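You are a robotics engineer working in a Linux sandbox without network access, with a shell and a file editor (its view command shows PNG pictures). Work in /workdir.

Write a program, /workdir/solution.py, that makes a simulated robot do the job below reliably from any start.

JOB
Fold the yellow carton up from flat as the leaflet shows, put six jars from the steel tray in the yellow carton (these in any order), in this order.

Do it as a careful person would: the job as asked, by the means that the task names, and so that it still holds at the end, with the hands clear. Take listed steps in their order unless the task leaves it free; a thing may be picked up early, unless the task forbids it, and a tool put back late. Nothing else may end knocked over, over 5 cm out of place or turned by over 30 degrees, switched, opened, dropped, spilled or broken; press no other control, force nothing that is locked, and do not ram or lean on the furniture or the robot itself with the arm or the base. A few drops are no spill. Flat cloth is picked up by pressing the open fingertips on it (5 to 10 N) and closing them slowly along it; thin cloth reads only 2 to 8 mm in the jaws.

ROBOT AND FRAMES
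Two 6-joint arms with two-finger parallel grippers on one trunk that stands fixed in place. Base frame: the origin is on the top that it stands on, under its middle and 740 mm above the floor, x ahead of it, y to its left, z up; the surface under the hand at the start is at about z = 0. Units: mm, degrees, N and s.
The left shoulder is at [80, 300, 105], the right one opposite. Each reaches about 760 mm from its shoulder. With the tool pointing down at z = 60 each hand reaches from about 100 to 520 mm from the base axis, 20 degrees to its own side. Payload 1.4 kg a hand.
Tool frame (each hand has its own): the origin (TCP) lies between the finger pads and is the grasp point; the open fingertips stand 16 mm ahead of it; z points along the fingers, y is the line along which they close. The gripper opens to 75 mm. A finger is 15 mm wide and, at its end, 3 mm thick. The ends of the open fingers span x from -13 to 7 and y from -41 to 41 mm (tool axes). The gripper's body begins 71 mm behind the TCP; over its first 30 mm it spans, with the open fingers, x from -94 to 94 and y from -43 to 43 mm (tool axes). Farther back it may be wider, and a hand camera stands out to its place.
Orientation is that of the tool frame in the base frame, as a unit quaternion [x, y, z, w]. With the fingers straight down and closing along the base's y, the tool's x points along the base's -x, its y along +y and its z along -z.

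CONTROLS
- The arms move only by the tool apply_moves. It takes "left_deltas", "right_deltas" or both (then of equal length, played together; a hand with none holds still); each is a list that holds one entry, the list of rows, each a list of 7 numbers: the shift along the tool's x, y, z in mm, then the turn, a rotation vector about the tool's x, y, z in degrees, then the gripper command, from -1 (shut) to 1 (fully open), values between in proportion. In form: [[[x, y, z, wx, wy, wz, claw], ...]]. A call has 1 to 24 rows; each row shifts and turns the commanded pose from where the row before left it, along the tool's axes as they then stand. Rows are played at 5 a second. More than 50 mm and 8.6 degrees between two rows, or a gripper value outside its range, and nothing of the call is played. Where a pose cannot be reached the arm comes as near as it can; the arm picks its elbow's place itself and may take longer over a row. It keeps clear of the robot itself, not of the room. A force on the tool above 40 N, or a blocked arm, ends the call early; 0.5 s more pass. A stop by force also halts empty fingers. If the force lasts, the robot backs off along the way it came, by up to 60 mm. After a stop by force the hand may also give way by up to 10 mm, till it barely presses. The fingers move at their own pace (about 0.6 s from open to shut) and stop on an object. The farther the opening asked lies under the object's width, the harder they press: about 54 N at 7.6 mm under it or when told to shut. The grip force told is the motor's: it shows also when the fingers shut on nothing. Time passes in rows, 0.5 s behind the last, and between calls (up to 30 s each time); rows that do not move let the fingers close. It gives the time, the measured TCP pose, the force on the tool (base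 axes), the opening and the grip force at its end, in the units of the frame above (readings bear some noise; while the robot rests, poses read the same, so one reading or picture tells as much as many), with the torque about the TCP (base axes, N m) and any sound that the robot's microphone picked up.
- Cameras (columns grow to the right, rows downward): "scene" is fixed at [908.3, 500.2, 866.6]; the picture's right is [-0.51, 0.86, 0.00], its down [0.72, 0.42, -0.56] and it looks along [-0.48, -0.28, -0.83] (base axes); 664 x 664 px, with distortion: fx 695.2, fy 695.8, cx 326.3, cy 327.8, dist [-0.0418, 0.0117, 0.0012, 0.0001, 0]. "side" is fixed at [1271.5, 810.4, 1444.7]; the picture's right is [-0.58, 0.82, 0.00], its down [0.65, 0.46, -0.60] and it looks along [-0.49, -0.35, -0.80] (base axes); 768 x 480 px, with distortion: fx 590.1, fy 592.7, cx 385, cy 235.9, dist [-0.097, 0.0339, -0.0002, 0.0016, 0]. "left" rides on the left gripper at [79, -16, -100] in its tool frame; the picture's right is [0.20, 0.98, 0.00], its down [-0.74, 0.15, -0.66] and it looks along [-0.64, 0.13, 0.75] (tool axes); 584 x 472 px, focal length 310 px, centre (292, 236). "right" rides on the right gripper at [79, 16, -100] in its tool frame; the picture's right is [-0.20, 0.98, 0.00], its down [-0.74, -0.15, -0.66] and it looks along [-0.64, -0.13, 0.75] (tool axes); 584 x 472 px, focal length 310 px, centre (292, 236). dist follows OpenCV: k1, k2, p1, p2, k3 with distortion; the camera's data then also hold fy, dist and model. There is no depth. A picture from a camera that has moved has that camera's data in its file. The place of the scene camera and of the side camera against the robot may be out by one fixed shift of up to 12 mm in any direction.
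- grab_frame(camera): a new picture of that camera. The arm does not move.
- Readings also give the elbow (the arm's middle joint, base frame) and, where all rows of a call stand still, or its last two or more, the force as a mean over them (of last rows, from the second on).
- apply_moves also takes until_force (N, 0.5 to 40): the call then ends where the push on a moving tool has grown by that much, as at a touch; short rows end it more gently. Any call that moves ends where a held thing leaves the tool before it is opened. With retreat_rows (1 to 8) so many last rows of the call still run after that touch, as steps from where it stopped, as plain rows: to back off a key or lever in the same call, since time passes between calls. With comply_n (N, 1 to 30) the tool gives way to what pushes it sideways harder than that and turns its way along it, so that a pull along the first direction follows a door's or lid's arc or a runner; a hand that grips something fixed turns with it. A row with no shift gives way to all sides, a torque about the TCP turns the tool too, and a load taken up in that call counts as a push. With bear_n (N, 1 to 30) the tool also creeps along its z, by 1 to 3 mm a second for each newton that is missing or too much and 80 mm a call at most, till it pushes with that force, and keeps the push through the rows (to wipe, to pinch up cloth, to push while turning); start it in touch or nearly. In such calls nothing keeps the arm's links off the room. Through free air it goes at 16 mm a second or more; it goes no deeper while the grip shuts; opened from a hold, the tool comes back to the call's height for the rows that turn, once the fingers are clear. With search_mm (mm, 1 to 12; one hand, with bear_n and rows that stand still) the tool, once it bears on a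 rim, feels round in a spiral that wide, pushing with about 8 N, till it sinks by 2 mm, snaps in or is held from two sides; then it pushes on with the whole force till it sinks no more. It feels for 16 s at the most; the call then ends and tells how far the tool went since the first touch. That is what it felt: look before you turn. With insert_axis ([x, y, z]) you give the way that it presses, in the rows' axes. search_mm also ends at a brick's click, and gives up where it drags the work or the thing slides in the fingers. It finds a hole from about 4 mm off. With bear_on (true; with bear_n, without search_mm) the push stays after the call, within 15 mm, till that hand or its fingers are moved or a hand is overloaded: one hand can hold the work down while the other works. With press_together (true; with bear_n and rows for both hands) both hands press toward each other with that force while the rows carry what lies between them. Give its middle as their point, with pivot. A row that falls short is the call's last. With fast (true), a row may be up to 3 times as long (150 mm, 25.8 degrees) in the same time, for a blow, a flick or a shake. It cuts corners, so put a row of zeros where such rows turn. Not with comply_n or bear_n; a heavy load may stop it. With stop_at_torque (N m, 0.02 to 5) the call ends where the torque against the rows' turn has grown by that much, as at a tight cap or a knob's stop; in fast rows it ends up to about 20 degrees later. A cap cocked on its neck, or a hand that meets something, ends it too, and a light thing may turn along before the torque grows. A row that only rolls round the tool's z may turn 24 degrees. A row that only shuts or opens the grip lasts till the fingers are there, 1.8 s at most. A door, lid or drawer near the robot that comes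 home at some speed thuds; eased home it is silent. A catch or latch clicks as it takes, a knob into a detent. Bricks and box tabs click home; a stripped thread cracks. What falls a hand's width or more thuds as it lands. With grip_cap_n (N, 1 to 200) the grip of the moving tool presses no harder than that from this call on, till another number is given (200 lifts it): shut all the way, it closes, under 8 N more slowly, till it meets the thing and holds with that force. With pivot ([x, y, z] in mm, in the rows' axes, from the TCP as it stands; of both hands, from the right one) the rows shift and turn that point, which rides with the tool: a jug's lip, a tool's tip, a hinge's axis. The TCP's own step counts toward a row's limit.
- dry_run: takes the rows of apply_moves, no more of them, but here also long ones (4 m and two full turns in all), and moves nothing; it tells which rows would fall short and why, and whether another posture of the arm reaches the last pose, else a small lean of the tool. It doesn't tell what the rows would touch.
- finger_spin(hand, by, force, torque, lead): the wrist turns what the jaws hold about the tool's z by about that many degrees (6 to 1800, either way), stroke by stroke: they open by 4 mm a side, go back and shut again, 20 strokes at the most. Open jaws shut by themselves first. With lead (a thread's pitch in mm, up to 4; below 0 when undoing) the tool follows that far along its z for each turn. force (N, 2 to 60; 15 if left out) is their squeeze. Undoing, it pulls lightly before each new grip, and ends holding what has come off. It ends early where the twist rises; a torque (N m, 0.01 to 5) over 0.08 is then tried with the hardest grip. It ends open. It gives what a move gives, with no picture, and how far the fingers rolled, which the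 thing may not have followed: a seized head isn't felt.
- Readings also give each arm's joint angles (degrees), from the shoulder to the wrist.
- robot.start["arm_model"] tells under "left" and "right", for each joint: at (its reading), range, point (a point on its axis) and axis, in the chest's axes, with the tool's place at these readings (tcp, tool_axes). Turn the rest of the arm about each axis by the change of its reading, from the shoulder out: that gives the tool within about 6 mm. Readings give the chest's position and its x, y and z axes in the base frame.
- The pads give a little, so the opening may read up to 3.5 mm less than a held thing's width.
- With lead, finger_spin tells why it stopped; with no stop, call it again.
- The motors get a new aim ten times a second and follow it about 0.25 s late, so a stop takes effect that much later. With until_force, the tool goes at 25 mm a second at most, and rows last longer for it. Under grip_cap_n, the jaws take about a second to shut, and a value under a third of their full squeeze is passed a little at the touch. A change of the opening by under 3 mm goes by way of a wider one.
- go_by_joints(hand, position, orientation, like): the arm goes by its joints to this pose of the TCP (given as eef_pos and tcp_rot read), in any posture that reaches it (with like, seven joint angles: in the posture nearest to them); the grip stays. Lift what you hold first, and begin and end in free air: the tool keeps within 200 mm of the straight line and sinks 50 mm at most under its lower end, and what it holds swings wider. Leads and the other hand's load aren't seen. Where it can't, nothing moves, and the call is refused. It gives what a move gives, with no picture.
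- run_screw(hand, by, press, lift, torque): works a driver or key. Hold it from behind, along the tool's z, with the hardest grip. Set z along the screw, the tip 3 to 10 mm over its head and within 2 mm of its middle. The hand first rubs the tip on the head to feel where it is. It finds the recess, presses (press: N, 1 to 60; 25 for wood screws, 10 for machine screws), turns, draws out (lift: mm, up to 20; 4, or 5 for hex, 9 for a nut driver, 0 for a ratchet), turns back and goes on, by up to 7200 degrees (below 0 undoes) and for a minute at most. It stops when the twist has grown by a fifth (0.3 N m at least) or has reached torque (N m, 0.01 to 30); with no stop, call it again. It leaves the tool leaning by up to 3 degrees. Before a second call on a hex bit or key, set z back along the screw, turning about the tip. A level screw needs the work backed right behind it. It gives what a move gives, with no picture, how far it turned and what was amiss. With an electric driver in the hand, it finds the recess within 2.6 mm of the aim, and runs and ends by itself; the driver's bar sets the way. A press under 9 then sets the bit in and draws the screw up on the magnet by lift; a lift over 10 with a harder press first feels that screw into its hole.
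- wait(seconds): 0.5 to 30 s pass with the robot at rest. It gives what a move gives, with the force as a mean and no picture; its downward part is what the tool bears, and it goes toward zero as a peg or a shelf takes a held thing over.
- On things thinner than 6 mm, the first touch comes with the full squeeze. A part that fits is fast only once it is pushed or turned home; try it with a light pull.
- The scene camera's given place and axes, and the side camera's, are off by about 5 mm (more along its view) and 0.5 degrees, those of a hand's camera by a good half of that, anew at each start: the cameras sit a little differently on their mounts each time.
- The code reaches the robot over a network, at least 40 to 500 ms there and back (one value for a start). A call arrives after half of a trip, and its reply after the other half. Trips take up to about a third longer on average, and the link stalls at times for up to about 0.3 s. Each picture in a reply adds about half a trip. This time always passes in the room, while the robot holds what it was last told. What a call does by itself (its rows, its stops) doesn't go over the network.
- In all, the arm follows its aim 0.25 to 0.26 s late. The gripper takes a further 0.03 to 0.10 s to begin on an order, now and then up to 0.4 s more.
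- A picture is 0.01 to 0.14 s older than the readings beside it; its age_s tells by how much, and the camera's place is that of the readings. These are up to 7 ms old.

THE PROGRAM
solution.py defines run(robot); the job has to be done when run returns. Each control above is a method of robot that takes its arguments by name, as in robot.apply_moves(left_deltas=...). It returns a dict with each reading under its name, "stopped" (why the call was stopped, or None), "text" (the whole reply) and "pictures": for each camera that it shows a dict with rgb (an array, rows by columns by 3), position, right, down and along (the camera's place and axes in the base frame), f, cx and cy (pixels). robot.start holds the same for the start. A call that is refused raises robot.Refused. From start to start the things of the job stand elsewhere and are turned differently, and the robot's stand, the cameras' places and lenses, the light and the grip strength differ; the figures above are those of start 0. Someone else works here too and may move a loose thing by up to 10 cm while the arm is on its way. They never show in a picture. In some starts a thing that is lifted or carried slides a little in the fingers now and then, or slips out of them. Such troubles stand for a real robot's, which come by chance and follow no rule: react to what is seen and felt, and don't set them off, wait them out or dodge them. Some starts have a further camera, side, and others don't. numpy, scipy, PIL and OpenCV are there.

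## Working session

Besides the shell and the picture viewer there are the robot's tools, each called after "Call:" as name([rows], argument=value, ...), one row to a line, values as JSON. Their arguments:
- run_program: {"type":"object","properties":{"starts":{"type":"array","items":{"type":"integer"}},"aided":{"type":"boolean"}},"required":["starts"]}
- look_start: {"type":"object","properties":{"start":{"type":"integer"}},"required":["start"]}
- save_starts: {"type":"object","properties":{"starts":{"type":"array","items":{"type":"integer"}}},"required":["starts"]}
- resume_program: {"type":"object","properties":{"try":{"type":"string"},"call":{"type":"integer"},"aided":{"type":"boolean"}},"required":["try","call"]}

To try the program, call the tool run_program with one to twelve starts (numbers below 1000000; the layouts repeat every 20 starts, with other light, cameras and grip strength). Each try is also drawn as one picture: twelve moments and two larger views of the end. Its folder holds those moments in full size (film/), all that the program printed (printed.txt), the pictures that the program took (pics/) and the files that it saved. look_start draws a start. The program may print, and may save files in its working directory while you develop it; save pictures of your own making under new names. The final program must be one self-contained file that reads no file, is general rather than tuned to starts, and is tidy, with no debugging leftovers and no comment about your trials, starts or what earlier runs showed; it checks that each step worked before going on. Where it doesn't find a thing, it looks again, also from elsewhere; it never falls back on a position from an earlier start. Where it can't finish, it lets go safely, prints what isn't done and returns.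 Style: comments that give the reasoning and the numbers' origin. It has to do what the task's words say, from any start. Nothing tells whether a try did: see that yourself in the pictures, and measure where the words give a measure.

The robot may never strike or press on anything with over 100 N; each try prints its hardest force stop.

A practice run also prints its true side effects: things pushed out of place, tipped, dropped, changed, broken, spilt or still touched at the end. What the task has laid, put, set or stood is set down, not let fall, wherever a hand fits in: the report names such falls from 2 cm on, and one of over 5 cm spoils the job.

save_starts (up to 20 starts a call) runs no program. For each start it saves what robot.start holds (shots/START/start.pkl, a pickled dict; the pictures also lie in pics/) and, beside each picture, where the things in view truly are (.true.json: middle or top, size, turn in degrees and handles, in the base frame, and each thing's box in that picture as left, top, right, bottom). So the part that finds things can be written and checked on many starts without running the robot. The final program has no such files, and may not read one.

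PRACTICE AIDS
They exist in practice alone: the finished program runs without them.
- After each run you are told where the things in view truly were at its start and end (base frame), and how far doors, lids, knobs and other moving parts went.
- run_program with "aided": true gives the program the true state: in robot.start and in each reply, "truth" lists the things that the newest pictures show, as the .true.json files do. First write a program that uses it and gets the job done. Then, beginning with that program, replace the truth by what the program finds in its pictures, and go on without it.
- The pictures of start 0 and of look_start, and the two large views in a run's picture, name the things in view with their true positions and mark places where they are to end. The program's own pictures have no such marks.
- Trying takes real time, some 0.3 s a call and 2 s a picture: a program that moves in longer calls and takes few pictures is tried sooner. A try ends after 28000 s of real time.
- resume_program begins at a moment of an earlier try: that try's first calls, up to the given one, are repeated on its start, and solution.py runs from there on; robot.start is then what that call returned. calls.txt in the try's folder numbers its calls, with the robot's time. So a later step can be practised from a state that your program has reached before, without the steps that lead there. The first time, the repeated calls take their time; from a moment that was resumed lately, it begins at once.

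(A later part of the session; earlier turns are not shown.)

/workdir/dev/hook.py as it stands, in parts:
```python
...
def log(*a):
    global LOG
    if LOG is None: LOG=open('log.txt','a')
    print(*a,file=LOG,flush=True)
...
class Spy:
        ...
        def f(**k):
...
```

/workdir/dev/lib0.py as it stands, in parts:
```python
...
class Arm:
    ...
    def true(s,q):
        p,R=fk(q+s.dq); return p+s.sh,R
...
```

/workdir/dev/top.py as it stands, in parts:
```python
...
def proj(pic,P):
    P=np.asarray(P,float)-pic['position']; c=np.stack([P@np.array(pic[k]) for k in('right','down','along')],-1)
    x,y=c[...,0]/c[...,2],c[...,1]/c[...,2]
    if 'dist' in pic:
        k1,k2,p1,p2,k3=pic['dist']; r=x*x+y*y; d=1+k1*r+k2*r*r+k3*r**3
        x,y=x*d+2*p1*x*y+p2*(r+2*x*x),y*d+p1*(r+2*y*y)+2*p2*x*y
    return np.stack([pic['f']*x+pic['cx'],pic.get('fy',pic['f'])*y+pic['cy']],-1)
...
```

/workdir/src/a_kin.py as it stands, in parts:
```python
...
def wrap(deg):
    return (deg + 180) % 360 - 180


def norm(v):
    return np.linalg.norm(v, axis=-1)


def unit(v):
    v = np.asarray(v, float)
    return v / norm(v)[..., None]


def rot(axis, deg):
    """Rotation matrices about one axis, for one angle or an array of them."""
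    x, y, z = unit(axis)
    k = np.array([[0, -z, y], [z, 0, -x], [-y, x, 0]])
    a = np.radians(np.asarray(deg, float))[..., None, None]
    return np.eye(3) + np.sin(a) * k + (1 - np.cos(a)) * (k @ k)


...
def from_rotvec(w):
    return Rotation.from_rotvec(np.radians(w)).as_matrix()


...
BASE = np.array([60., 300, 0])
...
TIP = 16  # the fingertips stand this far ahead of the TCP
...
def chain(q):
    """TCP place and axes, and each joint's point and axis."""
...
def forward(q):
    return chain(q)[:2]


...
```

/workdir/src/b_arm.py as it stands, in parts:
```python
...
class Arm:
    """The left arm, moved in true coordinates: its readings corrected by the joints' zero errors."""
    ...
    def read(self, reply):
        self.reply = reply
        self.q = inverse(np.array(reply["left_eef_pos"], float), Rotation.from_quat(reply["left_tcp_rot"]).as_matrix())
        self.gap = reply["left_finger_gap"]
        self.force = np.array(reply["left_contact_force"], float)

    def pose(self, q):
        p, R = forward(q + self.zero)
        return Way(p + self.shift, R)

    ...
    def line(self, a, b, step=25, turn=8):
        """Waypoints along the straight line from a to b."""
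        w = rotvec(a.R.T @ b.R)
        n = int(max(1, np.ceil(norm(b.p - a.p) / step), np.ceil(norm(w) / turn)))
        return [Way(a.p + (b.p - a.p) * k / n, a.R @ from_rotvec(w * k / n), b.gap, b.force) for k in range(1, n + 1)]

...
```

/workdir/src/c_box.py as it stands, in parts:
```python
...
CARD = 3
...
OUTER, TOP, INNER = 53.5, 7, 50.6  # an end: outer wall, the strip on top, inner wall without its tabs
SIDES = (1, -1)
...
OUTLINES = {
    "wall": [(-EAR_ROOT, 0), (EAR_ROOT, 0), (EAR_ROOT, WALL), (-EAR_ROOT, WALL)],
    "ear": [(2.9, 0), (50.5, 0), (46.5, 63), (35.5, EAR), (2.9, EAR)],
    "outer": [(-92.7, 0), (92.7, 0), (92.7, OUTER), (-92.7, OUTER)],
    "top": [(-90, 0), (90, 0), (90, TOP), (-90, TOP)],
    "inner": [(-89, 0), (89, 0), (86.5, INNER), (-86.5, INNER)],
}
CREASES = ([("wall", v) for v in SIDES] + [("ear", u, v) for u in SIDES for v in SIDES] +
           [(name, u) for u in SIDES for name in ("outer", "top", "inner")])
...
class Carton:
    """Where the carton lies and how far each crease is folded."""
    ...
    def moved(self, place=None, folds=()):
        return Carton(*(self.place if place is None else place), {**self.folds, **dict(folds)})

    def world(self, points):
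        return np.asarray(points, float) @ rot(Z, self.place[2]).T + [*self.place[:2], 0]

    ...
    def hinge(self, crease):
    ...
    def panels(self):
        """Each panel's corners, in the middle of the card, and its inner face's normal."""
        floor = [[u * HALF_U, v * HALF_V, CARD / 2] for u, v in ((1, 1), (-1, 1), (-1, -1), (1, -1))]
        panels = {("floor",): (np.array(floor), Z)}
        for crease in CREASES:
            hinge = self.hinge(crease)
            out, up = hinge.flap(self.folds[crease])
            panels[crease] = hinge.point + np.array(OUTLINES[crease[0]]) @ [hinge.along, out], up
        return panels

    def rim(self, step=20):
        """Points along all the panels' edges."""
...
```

View /workdir/v/a.png

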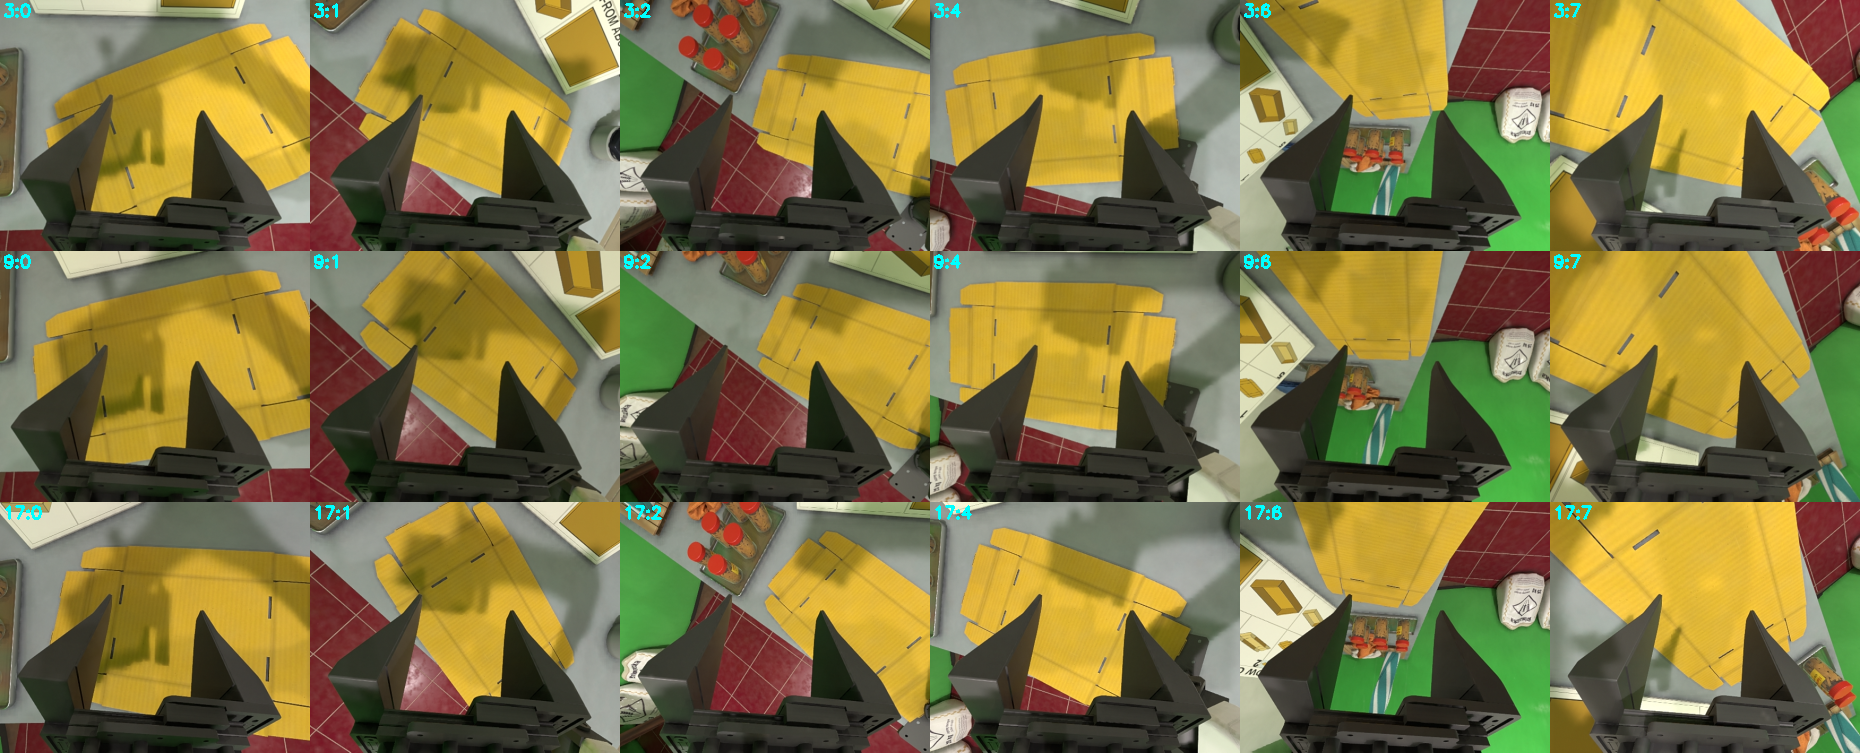

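```bash
cd /workdir && git init -q 2>/dev/null; mv src/e_ops.py src/g_ops.py; mv src/f_end.py src/h_end.py; python3 - <<'E'
s=open('src/c_box.py').read()
s=s.replace('''CREASES = (''','''TAB = [(32, INNER), (65, INNER), (65, INNER + 3), (32, INNER + 3)]
CREASES = (''')
s=s.replace('''            panels[crease] = hinge.point + np.array(OUTLINES[crease[0]]) @ [hinge.along, out], up
''','''            panels[crease] = hinge.point + np.array(OUTLINES[crease[0]]) @ [hinge.along, out], up
            for v in SIDES * (crease[0] == "inner"):
                panels["tab", crease[1], v] = hinge.point + np.array(TAB) @ [v * hinge.along, out], up
''')
open('src/c_box.py','w').write(s)
E
cat > src/e_see.py <<'E'
# ---------------------------------------------------------------- pictures

# What the open fingers and the gripper hide in the hand camera's picture (pixels).
FINGERS = np.array([(207, 160), (10, 320), (45, 472), (490, 472), (545, 405), (480, 305), (378, 188), (342, 290),
                    (342, 358), (282, 358), (278, 382), (186, 378), (224, 195)])
JAR_RADIUS, JAR_HEIGHT, TRAY_FLOOR = 26, 100, 4


class View:
    """A picture, freed of the lens's distortion, and its camera. arm_q: the arm's joints as read then."""

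    def __init__(self, picture, arm_q):
        self.q, self.on_hand = arm_q, "dist" not in picture
        self.given = np.array(picture["position"], float), np.column_stack([picture[k] for k in ("right", "down", "along")])
        self.place, self.axes = self.given
        self.focal = np.array([picture["f"], picture.get("fy", picture["f"])])
        self.centre = np.array([picture["cx"], picture["cy"]])
        rgb = np.ascontiguousarray(picture["rgb"])
        if not self.on_hand:
            matrix = np.vstack([np.column_stack([np.diag(self.focal), self.centre]), Z])
            rgb = cv2.undistort(rgb, matrix, np.array(picture["dist"], float))
        self.rgb = cv2.GaussianBlur(rgb.astype(np.float32), (0, 0), 0.6)
        r, g, b = np.moveaxis(self.rgb, 2, 0)
        bright = self.rgb.max(2) + 15
        # Ratios of colours hardly change in shadow. The card reads about 0.7, the table and floor 0.1 at most.
        self.yellow = np.clip(((np.minimum(r, 1.2 * g) - b) / bright - 0.38) / 0.2, -1, 1)
        self.red = (r - np.maximum(g, b)) / bright
        self.light = np.log(r + g + b + 30)
        self.hidden = np.zeros(r.shape, np.uint8)
        if self.on_hand:
            cv2.fillPoly(self.hidden, [FINGERS], 1)

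    def mount(self, arm, error):
        """Puts the camera where it truly is. error: shift (mm) and turn (degrees) in its own axes."""
        place, axes = self.given
        self.place, self.axes = place + axes @ error[:3], axes @ from_rotvec(error[3:])
        if self.on_hand:
            (p, R), true = forward(self.q), arm.pose(self.q)
            self.place, self.axes = true.p + true.R @ R.T @ (self.place - p), true.R @ R.T @ self.axes
        return self

    def pixels(self, points):
        local = (points - self.place) @ self.axes
        return local[..., :2] / np.maximum(local[..., 2:], 1) * self.focal + self.centre

    def rays(self, pixels):
        flat = (pixels - self.centre) / self.focal
        return flat @ self.axes[:, :2].T + self.axes[:, 2]

    def ground(self, pixels, z=0):
        rays = self.rays(pixels)
        return self.place + rays * (z - self.place[2]) / rays[..., 2:]

    def sample(self, image, pixels):
        """The image's values at rows of pixels; NaN where they are hidden or out of the picture."""
        pixels = np.clip(pixels, -9, 9999).astype(np.float32)
        values = cv2.remap(image, pixels, None, cv2.INTER_LINEAR, borderMode=cv2.BORDER_REPLICATE)
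        values[cv2.remap(self.hidden, pixels, None, cv2.INTER_NEAREST, borderValue=1) > 0] = np.nan
        return values

    def hide_rod(self, a, b, radius):
        ends = np.round(self.pixels(np.array([a, b]))).astype(int).tolist()
        depth = min((a - self.place) @ self.axes[:, 2], (b - self.place) @ self.axes[:, 2])
        if depth > 60:
            cv2.line(self.hidden, *ends, 1, int(2 * radius * self.focal[0] / depth) + 1)

    def hide(self, arm, jars):
        """Marks what the arm and the jars (their feet) may cover."""
        p, R, points, _ = chain(self.q + arm.zero)
        p, points = p + arm.shift, points + arm.shift
        self.hide_rod(BASE + 30 * Z, points[1], 52)
        if not self.on_hand:
            body = p + R @ [-44, 0, -85]
            for a, b, radius in zip(points[1:5], [*points[2:5], body], (48, 48, 58, 52)):
                self.hide_rod(a, b, radius)
            self.hide_rod(body, p + R @ [79, -16, -100], 22)
            for side in SIDES:
                self.hide_rod(p + R @ [-40, 45 * side, -70], p + R @ [-5, 38 * side, 8], 18)
            self.hide_rod(p + R @ [-40, -45, -70], p + R @ [-40, 45, -70], 36)
        for foot in jars:
            self.hide_rod(foot + 15 * Z, foot + (JAR_HEIGHT - 10) * Z, JAR_RADIUS + 7)
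        return self


def settle(residuals, x, prior, sigma, scale):
    """Least squares that gives little weight to residuals far over scale, with a prior on each number."""
    for _ in range(3):
        r = residuals(x)
        J = np.column_stack([(residuals(x + 0.01 * step) - r) / 0.01 for step in np.eye(len(x))])
        weight = 0.15 / (scale ** 2 + r ** 2)  # neighbouring points on an edge share their error
        x = x - np.linalg.solve(J.T * weight @ J + np.diag(sigma ** -2.), J.T * weight @ r + (x - prior) / sigma ** 2)
    return x


# ---------------------------------------------------------------- finding the carton

def faces(carton):
    """The panels' corners (padded to five) and normals in the base frame."""
    corners, normals = zip(*carton.panels().values())
    corners = np.array([np.vstack([c, c[:5 - len(c)]]) for c in corners])
    return carton.world(corners), np.array(normals) @ rot(Z, carton.place[2]).T


def first_hit(view, pixels, corners, normals):
    """The depth at which each pixel's ray first meets the card; infinite where it passes by."""
    rays = view.rays(pixels)
    depth = np.einsum("pi,pi->p", corners[:, 0] - view.place, normals) / (rays @ normals.T + 1e-9)
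    sides = np.cross(corners - view.place, np.roll(corners, -1, 1) - view.place)
    turns = np.einsum("ni,pki->npk", rays, sides)
    inside = (turns >= -1e-6).all(2) | (turns <= 1e-6).all(2)
    return np.where(inside & (depth > 0), depth, np.inf).min(1)


class Edges:
    """Points on the carton's visible edges, each matched to the place in a picture where that edge lies.
    Against the background that is where the yellow ends; card against card shows as a change of shade."""

    def __init__(self, view, carton, radius, shades=False):
        corners, normals = faces(carton)
        lengths = norm(np.roll(corners, -1, 1) - corners)
        spots = np.array([(p, k, (i + 0.5) / n) for (p, k), length in np.ndenumerate(lengths)
                          for n in [int(length / 11 + 0.3)] for i in range(n)])
        self.view, self.panel, self.corner, self.share = view, spots[:, 0].astype(int), spots[:, 1].astype(int), spots[:, 2:]
        self.face = np.zeros((len(spots), 1))
        points = self.points(corners, normals)
        at = view.pixels(points)
        along = view.pixels(corners[self.panel, (self.corner + 1) % 5]) - at
        across = unit(along[:, ::-1] * [1, -1] + 1e-9)
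        inward = view.pixels(corners.mean(1)[self.panel]) - at
        across *= -np.sign((across * inward).sum(1) + 1e-9)[:, None]
        depth = (points - view.place) @ view.axes[:, 2]
        seen = (depth > 40) & (first_hit(view, at, corners, normals) > depth - 5)
        free = [np.isinf(first_hit(view, at + far * across, corners, normals)) for far in (1.5, 3.5, radius)]
        outline = seen & np.all(free, 0)
        # Of the card's two faces, the one that stands farther out in the picture makes the outline.
        lean = ((view.pixels(points + normals[self.panel]) - at) * across).sum(1)
        self.face = (np.sign(lean) * outline * CARD / 2)[:, None]
        at = view.pixels(self.points(corners, normals))
        steps = np.linspace(-radius, radius, int(min(4 * radius, 60)) + 1)
        lines = at[:, None] + steps[:, None] * across[:, None]
        yellow = view.sample(view.yellow, lines)
        summed = np.cumsum(np.nan_to_num(yellow), 1)
        k = np.minimum(summed.argmax(1), len(steps) - 2)
        rows = np.arange(len(k))
        before, after = yellow[rows, k], yellow[rows, k + 1]
        offset = steps[k] + (steps[1] - steps[0]) * before / (before - after + 1e-9)
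        outline &= np.isfinite(yellow[:, len(steps) // 2])
        self.good = outline & (before > 0) & (after < 0)
        self.found, self.sought = self.good.sum(), outline.sum()
        self.weight = np.ones(len(k))
        if shades:
            slope = abs(np.gradient(view.sample(view.light, lines), steps, axis=1))
            k = np.nan_to_num(slope * np.exp(-(steps / radius) ** 2)).argmax(1)
            shaded = seen & ~np.any(free, 0) & (slope[rows, k] > 0.08) & (yellow.min(1) > -0.5)
            offset[shaded], self.weight[shaded] = steps[k][shaded], 0.5
            self.good |= shaded
        self.across, self.target = across, at + np.nan_to_num(offset)[:, None] * across

    def points(self, corners, normals):
        a, b = corners[self.panel, self.corner], corners[self.panel, (self.corner + 1) % 5]
        return a + (b - a) * self.share + self.face * normals[self.panel]

    def residuals(self, corners, normals):
        off = self.view.pixels(self.points(corners, normals)) - self.target
        return ((off * self.across).sum(1) * self.weight)[self.good]


SHRINK = 3  # the coarse search works on a picture this many times smaller


def silhouette(view, carton, shrink=1):
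    image = np.zeros(np.array(view.hidden.shape) // shrink, np.uint8)
    for outline in (view.pixels(faces(carton)[0]) + 0.5) / shrink - 0.5:
        cv2.fillConvexPoly(image, np.round(outline * 16).astype(np.int32), 1, shift=4)
    return image


def coarse_place(view, carton, shift, turn):
    """The place within shift (mm) and turn (degrees) of the carton's at which it covers the most yellow."""
    evidence = view.yellow * (view.hidden == 0)
    evidence = cv2.resize(evidence, tuple(np.array(evidence.shape[::-1]) // SHRINK), interpolation=cv2.INTER_AREA)
    middle = view.pixels(carton.world([0, 0, 0]))
    pad = int(shift * view.focal[0] / norm(carton.world([0, 0, 0]) - view.place) / SHRINK) + 1
    evidence = np.pad(evidence, pad)
    best = []
    for yaw in carton.place[2] + np.arange(-turn, turn + 1, 6):
        image = silhouette(view, carton.moved([*carton.place[:2], yaw]), SHRINK)
        x, y, w, h = cv2.boundingRect(image)
        scores = cv2.matchTemplate(evidence[y:y + h + 2 * pad, x:x + w + 2 * pad],
                                   image[y:y + h, x:x + w].astype(np.float32), cv2.TM_CCORR)
        _, score, _, at = cv2.minMaxLoc(scores)
        best.append((score, *view.ground(middle + (np.array(at) - pad) * SHRINK)[:2], yaw))
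    return carton.moved(max(best)[1:])


def fit_carton(view, carton, loose=None, radii=(10, 5, 3)):
    """Refines the place, and the folds in loose (crease: how far off it may be), on the edges.
    Also gives the share of the outline that the picture confirms."""
    loose = loose or {}
    prior = x = np.r_[carton.place, [carton.folds[crease] for crease in loose]]
    sigma = np.array([30, 30, 10, *loose.values()], float)

    def model(x):
        return carton.moved(x[:3], zip(loose, x[3:]))

    for radius in radii:
        edges = Edges(view, model(x), radius, shades=bool(loose) and radius < 6)
        x = settle(lambda x: edges.residuals(*faces(model(x))), x, prior, sigma, radius / 5)
    edges = Edges(view, model(x), 2.5)
    return model(x), edges.found / max(edges.sought, 40)


def calibrate(arm, views, touches, blank):
    """The flat blank, seen from several postures and touched, is the calibration target: it gives the
    joints' zero errors, both cameras' errors, and the blank's own place. Priors are the task's figures."""
    prior = x = np.r_[np.zeros(21), blank.place]
    sigma = np.array([0.5, 2, 2, 4, 4, 4, 2, 2, 6, 3, 3, 3, 0.4, 0.4, 0.4, 12, 12, 12, 0.7, 0.7, 0.7, 50, 50, 20])

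    def apply(x):
        arm.zero, arm.shift = x[:6], x[6:9]
        for view in views:
            view.mount(arm, x[9:15] if view.on_hand else x[15:21])
        return blank.moved(x[21:])

    def residuals(x):
        model = faces(apply(x))
        # The touch counts as much as a whole edge. The lowest corner of the shut tips is what touched.
        heights = [way.p[2] + (SHUT_TIPS @ way.R[2]).min() - CARD for way in map(arm.pose, touches)]
        return np.concatenate([e.residuals(*model) for e in edges] + [np.repeat(heights, 20) * 0.5])

    for radius in (60, 40, 20, 10, 5, 3):
        carton = apply(x)
        edges = [Edges(view, carton, radius if view.on_hand else max(3, radius / 5)) for view in views]
        x = settle(residuals, x, prior, sigma, radius / 6)
    return apply(x), x[9:15], x[15:21], min(e.found / max(e.sought, 1) for e in edges)


SHUT_TIPS = np.array([[x, y, TIP] for x in (-9, 3) for y in (-3, 3)], float)


E
cat > dev/t1.py <<'E'
import sys,time,pickle,json,glob
src=''.join(open(f).read() for f in sorted(glob.glob('/workdir/src/[a-y]_*.py')))
exec(compile(src,'src','exec'))
np.set_printoptions(precision=1,suppress=True,linewidth=200)
class RB: pass
def mkarm(st):
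    r=RB(); r.start=pickle.load(open(f'/workdir/shots/{st%20}/start.pkl','rb')); return Arm(r)
def things(st): return json.load(open(f'/workdir/shots/{st%20}/pics/000_scene.true.json'))['things']
def tplace(T):
    c=[t for t in T if t['name']=='yellow carton'][0]; return np.array([*c['centre'][:2],wrap(c['yaw']-180)])
def draw(view,carton,edges=None):
    im=view.rgb[:,:,::-1].clip(0,255).astype('u1').copy(); im[view.hidden>0]=im[view.hidden>0]//2+np.uint8([60,0,0])
    e=edges or Edges(view,carton,3,True)
    for o in view.pixels(faces(carton)[0]): cv2.polylines(im,[np.round(o*16).astype('i4')],True,(255,0,255),1,cv2.LINE_AA,4)
    for p in e.target[e.good]: cv2.circle(im,tuple(np.round(p).astype(int)),1,(255,255,0),-1)
    return im
def first_blank(v):
    c=coarse_place(v,Carton(320,200,0),160,84); c=coarse_place(v,c,40,6); return fit_carton(v,c)
if __name__=='__main__':
    for st in range(20):
        arm=mkarm(st); t=time.time(); v=View(arm.robot.start['pictures']['scene'],arm.q).hide(arm,[])
        c,s=first_blank(v); print(st,c.place-tplace(things(st)),round(s,2),round(time.time()-t,2),end=' | ')
    print()
    for st in (3,9,12,17):
        S=pickle.load(open(f'runs/024_start{st}/shots.pkl','rb')); arm=mkarm(st); t=time.time()
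        V=[View(s['pic'],s['q']).hide(arm,[]) for s in S if 'pic' in s]; TT=[s['q'] for s in S if s['cam']=='touch']
        c,_=first_blank([v for v in V if not v.on_hand][0])
        for touches in ([],TT[:1]):
            b,h,sc,q=calibrate(arm,V,touches,c)
            print(st,'zero',arm.zero,'sh',arm.shift,'hand',h,'scene',sc,'blank',b.place-tplace(things(st)),round(q,2),round(time.time()-t,1))
            print('   touch',np.array([w.p[2]+(SHUT_TIPS@w.R[2]).min()-3 for w in map(arm.pose,TT)]),'res',[float(np.median(abs(Edges(v,b,3).residuals(*faces(b)))).round(2)) for v in V])
E
python3 dev/t1.py
```

```text
0 [9.5 6.6 0.1] 0.96 0.33 | 1 [-11.9 -14.4   0.8] 0.89 0.35 | 2 [-6.5  5.8 -0.1] 0.98 0.34 | 3 [-23.7  -1.   -0.4] 0.57 0.3 | 4 [-25.9  -9.1   0.8] 0.62 0.3 | 5 [13.3 -8.7  0.6] 0.98 0.29 | 6 [ -2.8 -12.8   0.5] 0.95 0.31 | 7 [ 3.3 -5.8  0.1] 0.66 0.3 | 8 [-0.5 -5.2 -0.1] 0.99 0.32 | 9 [ 1.5 10.4 -0.1] 0.98 0.31 | 10 [ 1.4  4.4 -0.4] 0.84 0.32 | 11 [-4.1 -5.2  0.6] 0.94 0.3 | 12 [-4.  -4.4  0.3] 0.9 0.32 | 13 [-5.   1.7  0.8] 0.92 0.29 | 14 [-7.2  6.2  0.5] 0.91 0.23 | 15 [ 1.3 -7.5  0. ] 0.93 0.27 | 16 [ 8.1 -7.5 -0.1] 0.96 0.22 | 17 [-16.2   9.6   0.2] 0.88 0.24 | 18 [ -5.4 -26.    0.8] 0.95 0.27 | 19 [ 2.2 10.9  0.3] 0.96 0.32 | 
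3 zero [-0.3 -0.2 -0.2  3.7 -0.6 -1.7] sh [ 0.7  0.2 -2.9] hand [ 0.3  0.5 -0.1 -0.4 -0.1 -0. ] scene [-4.9 -3.4 30.4 -0.2 -0.   0.3] blank [-16.1   1.   -0.4] 0.92 5.6
   touch [ 0.4 -1.4] res [0.88, 0.23, 0.34, 0.13, 0.4, 0.16, 0.31, 0.32]
3 zero [-0.3 -0.2 -0.1  3.6 -0.6 -1.7] sh [ 0.7  0.2 -2.9] hand [ 0.4  0.6 -0.4 -0.4 -0.1 -0. ] scene [-4.8 -3.4 30.5 -0.2 -0.   0.3] blank [-16.1   1.1  -0.4] 0.93 10.6
   touch [ 0.  -1.7] res [0.86, 0.23, 0.33, 0.13, 0.37, 0.16, 0.33, 0.35]
9 zero [ 0.2 -1.1  0.7 -1.2  1.6  1.2] sh [-0.1  0.   1. ] hand [ 3.4 -0.2  0.4 -0.3  0.1 -0.1] scene [ 0.2  1.7 -2.1 -0.1 -0.4 -0.1] blank [1.7 1.5 0.2] 0.95 5.3
   touch [2.1 1.6] res [0.91, 0.24, 0.32, 0.13, 0.4, 0.15, 0.24, 0.38]
9 zero [ 0.2 -1.2  1.2 -1.6  1.5  1.1] sh [-0.1  0.   0.5] hand [ 4.   0.3 -1.4 -0.4  0.1 -0.1] scene [-0.2  1.5 -1.9 -0.1 -0.4 -0.1] blank [1.4 1.7 0.2] 0.95 10.4
   touch [0.4 0. ] res [0.96, 0.23, 0.29, 0.13, 0.43, 0.15, 0.22, 0.38]
12 zero [-0.4 -1.2  1.5 -4.8 -2.3  0.4] sh [-0.3  0.2  4.8] hand [ 3.6  1.5 -0.8 -0.3  0.  -0.2] scene [ -4.1   4.2 -13.3  -0.3   0.5   0.1] blank [11.5 -2.8 -0.1] 0.91 5.3
   touch [1.8 2.9] res [0.63, 0.19, 0.38, 0.19, 0.21, 0.14, 0.3, 0.41]
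12 zero [-0.4 -1.3  1.8 -5.1 -2.3  0.3] sh [-0.3  0.2  4.3] hand [ 4.1  1.9 -2.5 -0.4  0.  -0.2] scene [ -4.3   3.9 -12.9  -0.3   0.5   0.1] blank [11.  -2.4 -0.2] 0.91 9.7
   touch [0.4 1.6] res [0.53, 0.17, 0.36, 0.18, 0.18, 0.14, 0.28, 0.4]
17 zero [-0.1 -1.5  1.1 -2.   0.7 -0.9] sh [-0.2  0.1 -0.8] hand [ 1.2  2.2 -1.3 -0.4  0.1 -0. ] scene [-8.2  6.1  2.5 -0.1 -0.6  0.2] blank [5.2 0.6 0.3] 0.96 5.3
   touch [0.3 0.4] res [0.5, 0.2, 0.37, 0.15, 0.28, 0.13, 0.25, 0.51]
17 zero [-0.1 -1.6  1.2 -2.1  0.7 -0.9] sh [-0.2  0.1 -1. ] hand [ 1.2  2.1 -1.6 -0.4  0.1  0. ] scene [-8.2  6.1  2.5 -0.1 -0.6  0.2] blank [5.2 0.7 0.3] 0.96 10.1
   touch [0.  0.2] res [0.48, 0.21, 0.35, 0.15, 0.28, 0.13, 0.29, 0.5]
```

```bash
cd /workdir && cat > dev/t2.py <<'E'
import os; os.environ['OPENBLAS_NUM_THREADS']='1'
exec(open('dev/t1.py').read().split("if __name__")[0])
np.set_printoptions(precision=2)
for st in (3,9,12,17):
    S=pickle.load(open(f'runs/024_start{st}/shots.pkl','rb')); arm=mkarm(st); t=time.time()
    print('q-read',arm.q-np.delete(arm.robot.start['left_joint angles'],2),[s['pic']['age_s'] for s in S if 'pic' in s])
    V=[View(s['pic'],s['q']).hide(arm,[]) for s in S if 'pic' in s]; TT=[s['q'] for s in S if s['cam']=='touch']
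    c,_=first_blank([v for v in V if not v.on_hand][0])
    b,h,sc,q=calibrate(arm,V,TT[:1],c); F=faces(b); print(time.time()-t)
    for v in V:
        if not v.on_hand: continue
        e=Edges(v,b,3); p0,R0=v.place,v.axes; tcp=arm.pose(v.q).p
        def res(x):
            D=from_rotvec(x[3:]); v.place=tcp+x[:3]+D@(p0-tcp); v.axes=D@R0; return e.residuals(*F)
        x=settle(res,np.zeros(6),np.zeros(6),np.array([9,9,9,3,3,3.]),0.3); print('  ',x,np.median(abs(res(x))).round(2),e.found); res(0*x)
    if st==9:
        cv2.imwrite('v/a.png',np.hstack([draw(V[0],b),draw(V[7],b),cv2.resize(draw(V[5],b),(472,472))]))
E
python3 dev/t2.py
```

```text
q-read [ 0.05 -0.03 -0.01  0.05  0.05 -0.06] [0.031, 0.051, 0.049, 0.048, 0.055, 0.054, 0.036, 0.033]
4.836333513259888
   [-4.95 -1.33  0.86  0.15 -0.8  -0.01] 0.18 71
   [-0.3   1.05 -0.17 -0.26 -0.07 -0.05] 0.17 106
   [ 2.34  4.98 -1.3  -0.73  0.31  0.07] 0.14 87
   [-1.35  0.67  0.63 -0.07 -0.31  0.21] 0.11 105
   [ 0.03  1.21 -1.75 -0.36 -0.13  0.08] 0.18 85
   [-0.58  2.05 -1.88 -0.47 -0.49 -0.05] 0.19 60
q-read [-0.03 -0.1   0.05 -0.11 -0.05 -0.01] [0.032, 0.024, 0.018, 0.043, 0.023, 0.071, 0.03, 0.023]
5.027500152587891
   [-1.63 -1.48 -0.31  0.19 -0.38 -0.21] 0.12 77
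   [ 0.59 -0.15 -0.1  -0.04  0.12 -0.15] 0.14 97
   [ 2.46  4.03 -0.78 -0.61  0.39  0.08] 0.16 90
   [ 0.68  1.24  1.27 -0.14  0.07  0.03] 0.13 112
   [-1.11 -0.82  1.19  0.06  0.15  0.11] 0.08 83
   [ 0.41 -0.69 -1.19  0.18 -0.3   0.14] 0.09 65
q-read [-0.09 -0.12  0.08 -0.09 -0.07  0.02] [0.024, 0.035, 0.045, 0.033, 0.024, 0.025, 0.025, 0.036]
4.265530109405518
   [ 0.16 -1.22 -1.39  0.06 -0.24 -0.28] 0.08 59
   [ 0.98  0.33 -1.04 -0.19  0.13 -0.08] 0.14 105
   [ 2.4   3.39 -0.85 -0.51  0.41  0.25] 0.14 78
   [ 1.07  0.06  0.89  0.07  0.17 -0.04] 0.13 102
   [-3.5  -2.71  3.29  0.38  0.18  0.2 ] 0.07 82
   [-0.14 -3.83 -0.92  1.02 -0.06  0.19] 0.2 68
q-read [ 0.04 -0.09  0.04 -0.09  0.06  0.05] [0.037, 0.047, 0.031, 0.041, 0.038, 0.025, 0.038, 0.024]
4.997226715087891
   [ 1.43 -2.07 -1.24  0.27  0.06 -0.35] 0.09 63
   [ 1.26 -0.01 -0.57 -0.08  0.2  -0.06] 0.2 92
   [ 3.22  1.94 -0.   -0.3   0.59  0.11] 0.14 78
   [ 1.27  0.63  0.73 -0.12  0.16 -0.01] 0.14 102
   [-2.51 -2.74  1.93  0.32  0.1   0.34] 0.12 81
   [ 0.2  -3.65 -1.54  0.95 -0.16  0.15] 0.23 69
```

View /workdir/v/a.png

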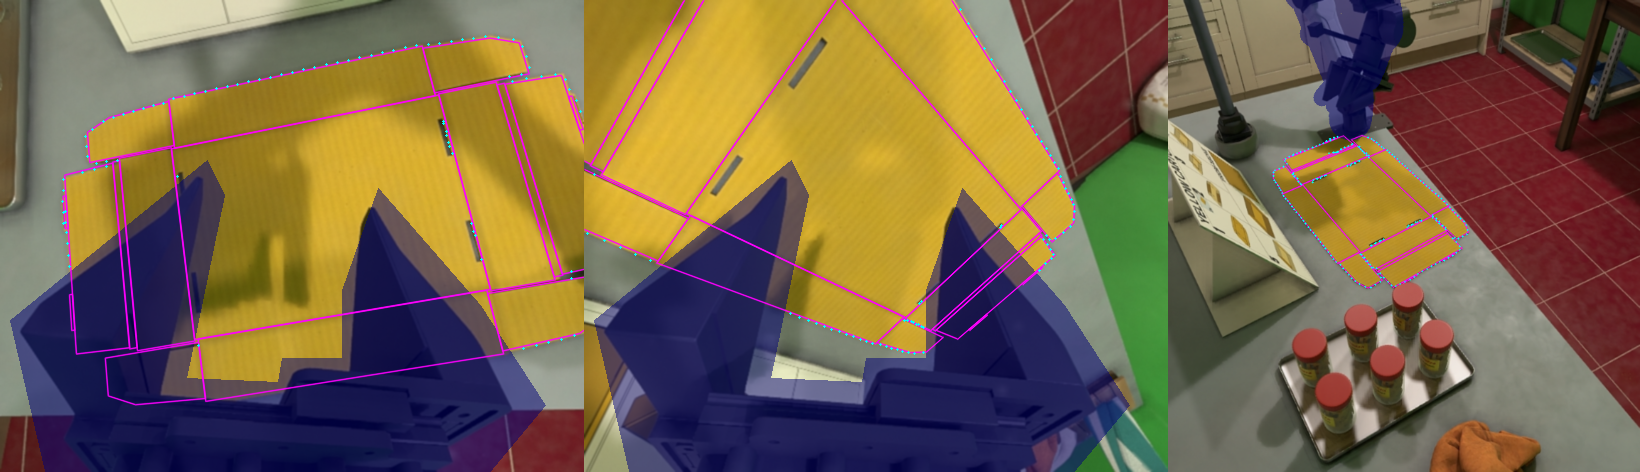

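```bash
cd /workdir && python3 - <<'E'
s=open('src/e_see.py').read()
a=s.index("    for _ in range(3):\n        r = residuals(x)"); b=s.index("# ---------------------------------------------------------------- finding the carton")
s=s[:a]+'''    r, step = residuals(x), np.zeros(len(x))
    J = np.column_stack([(residuals(x + 0.01 * way) - r) / 0.01 for way in np.eye(len(x))])
    for _ in range(6):
        weight = 0.15 / (scale ** 2 + (r + J @ step) ** 2)  # neighbouring points on an edge share their error
        step = -np.linalg.solve(J.T * weight @ J + np.diag(sigma ** -2.), J.T * weight @ r + (x - prior) / sigma ** 2)
    return x + step


'''+s[b:]
s=s.replace("(378, 188), (342, 290),\n                    (342, 358)","(390, 192), (366, 188),\n                    (334, 290), (334, 358)")
s=s.replace("(60, 40, 20, 10, 5, 3)","(60, 40, 20, 10, 5, 3, 3)")
open('src/e_see.py','w').write(s)
E
cat > dev/t3.py <<'E'
import os; os.environ['OPENBLAS_NUM_THREADS']='1'
exec(open('dev/t1.py').read().split("if __name__")[0])
ims=[]
for st in range(20):
    arm=mkarm(st); v=View(arm.robot.start['pictures']['scene'],arm.q)
    xs,ys=np.meshgrid(np.arange(0,760,4.),np.arange(100,-140,-4.)); px=v.pixels(np.stack([xs,ys,0*xs],-1)).astype('f4')
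    im=cv2.remap(v.rgb,px,None,1); r,g,b=np.moveaxis(im,2,0)
    cream=((r+g)/2-b)/(im.max(2)+15); red=(r-g)/(im.max(2)+15)
    ims.append(np.hstack([im[:,:,::-1],np.repeat((128+cream*600)[...,None],3,2),np.repeat((128+red*900)[...,None],3,2)]).clip(0,255).astype('u1'))
ims.append(ims[0]*0)
cv2.imwrite('v/a.png',np.vstack([np.hstack(ims[i:i+3]) for i in range(0,21,3)]))
E
python3 dev/t3.py
```

```text
(no output)
```

View /workdir/v/a.png

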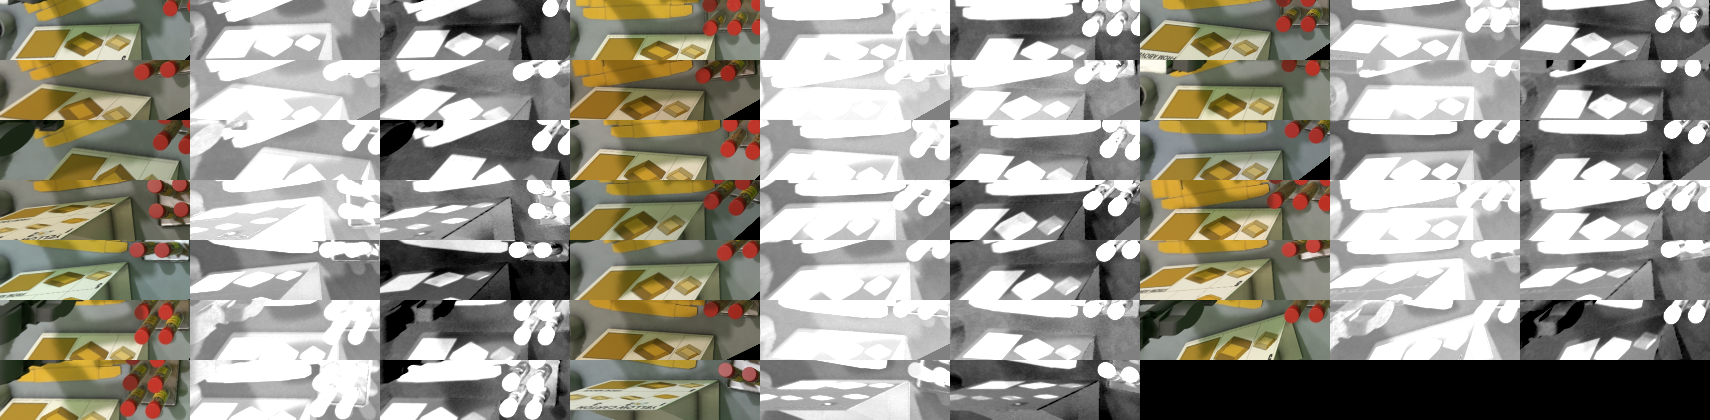

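```bash
cd /workdir && python3 - <<'E'
import pickle,cv2,numpy as np
S=pickle.load(open('runs/024_start17/shots.pkl','rb')); a=S[2]['pic']['rgb'][0:190,90:300]
S=pickle.load(open('runs/024_start12/shots.pkl','rb')); b=S[5]['pic']['rgb'][380:620,120:420]
S=pickle.load(open('runs/024_start3/shots.pkl','rb')); c=S[5]['pic']['rgb'][370:610,80:380]
o=[cv2.resize(x,(int(x.shape[1]*430/x.shape[0]),430),interpolation=cv2.INTER_CUBIC) for x in (a,b,c)]
im=np.hstack(o); f=im.astype('f4'); r,g,bb=np.moveaxis(f,2,0); br=f.max(2)+15
red=(r-np.maximum(g,bb))/br; hue=(g-bb)/(r-np.minimum(g,bb)+10)
lid=np.minimum((red-0.27)/0.12,np.minimum((0.3-hue)/0.1,(hue+0.05)/0.05)).clip(-1,1)
cv2.imwrite('v/a.png',np.vstack([im[:,:,::-1],np.repeat((lid*127+128).astype('u1')[...,None],3,2)]))
E
```

```text
<stdin>:7: RuntimeWarning: divide by zero encountered in divide
<stdin>:7: RuntimeWarning: invalid value encountered in divide
<stdin>:9: RuntimeWarning: invalid value encountered in cast
```

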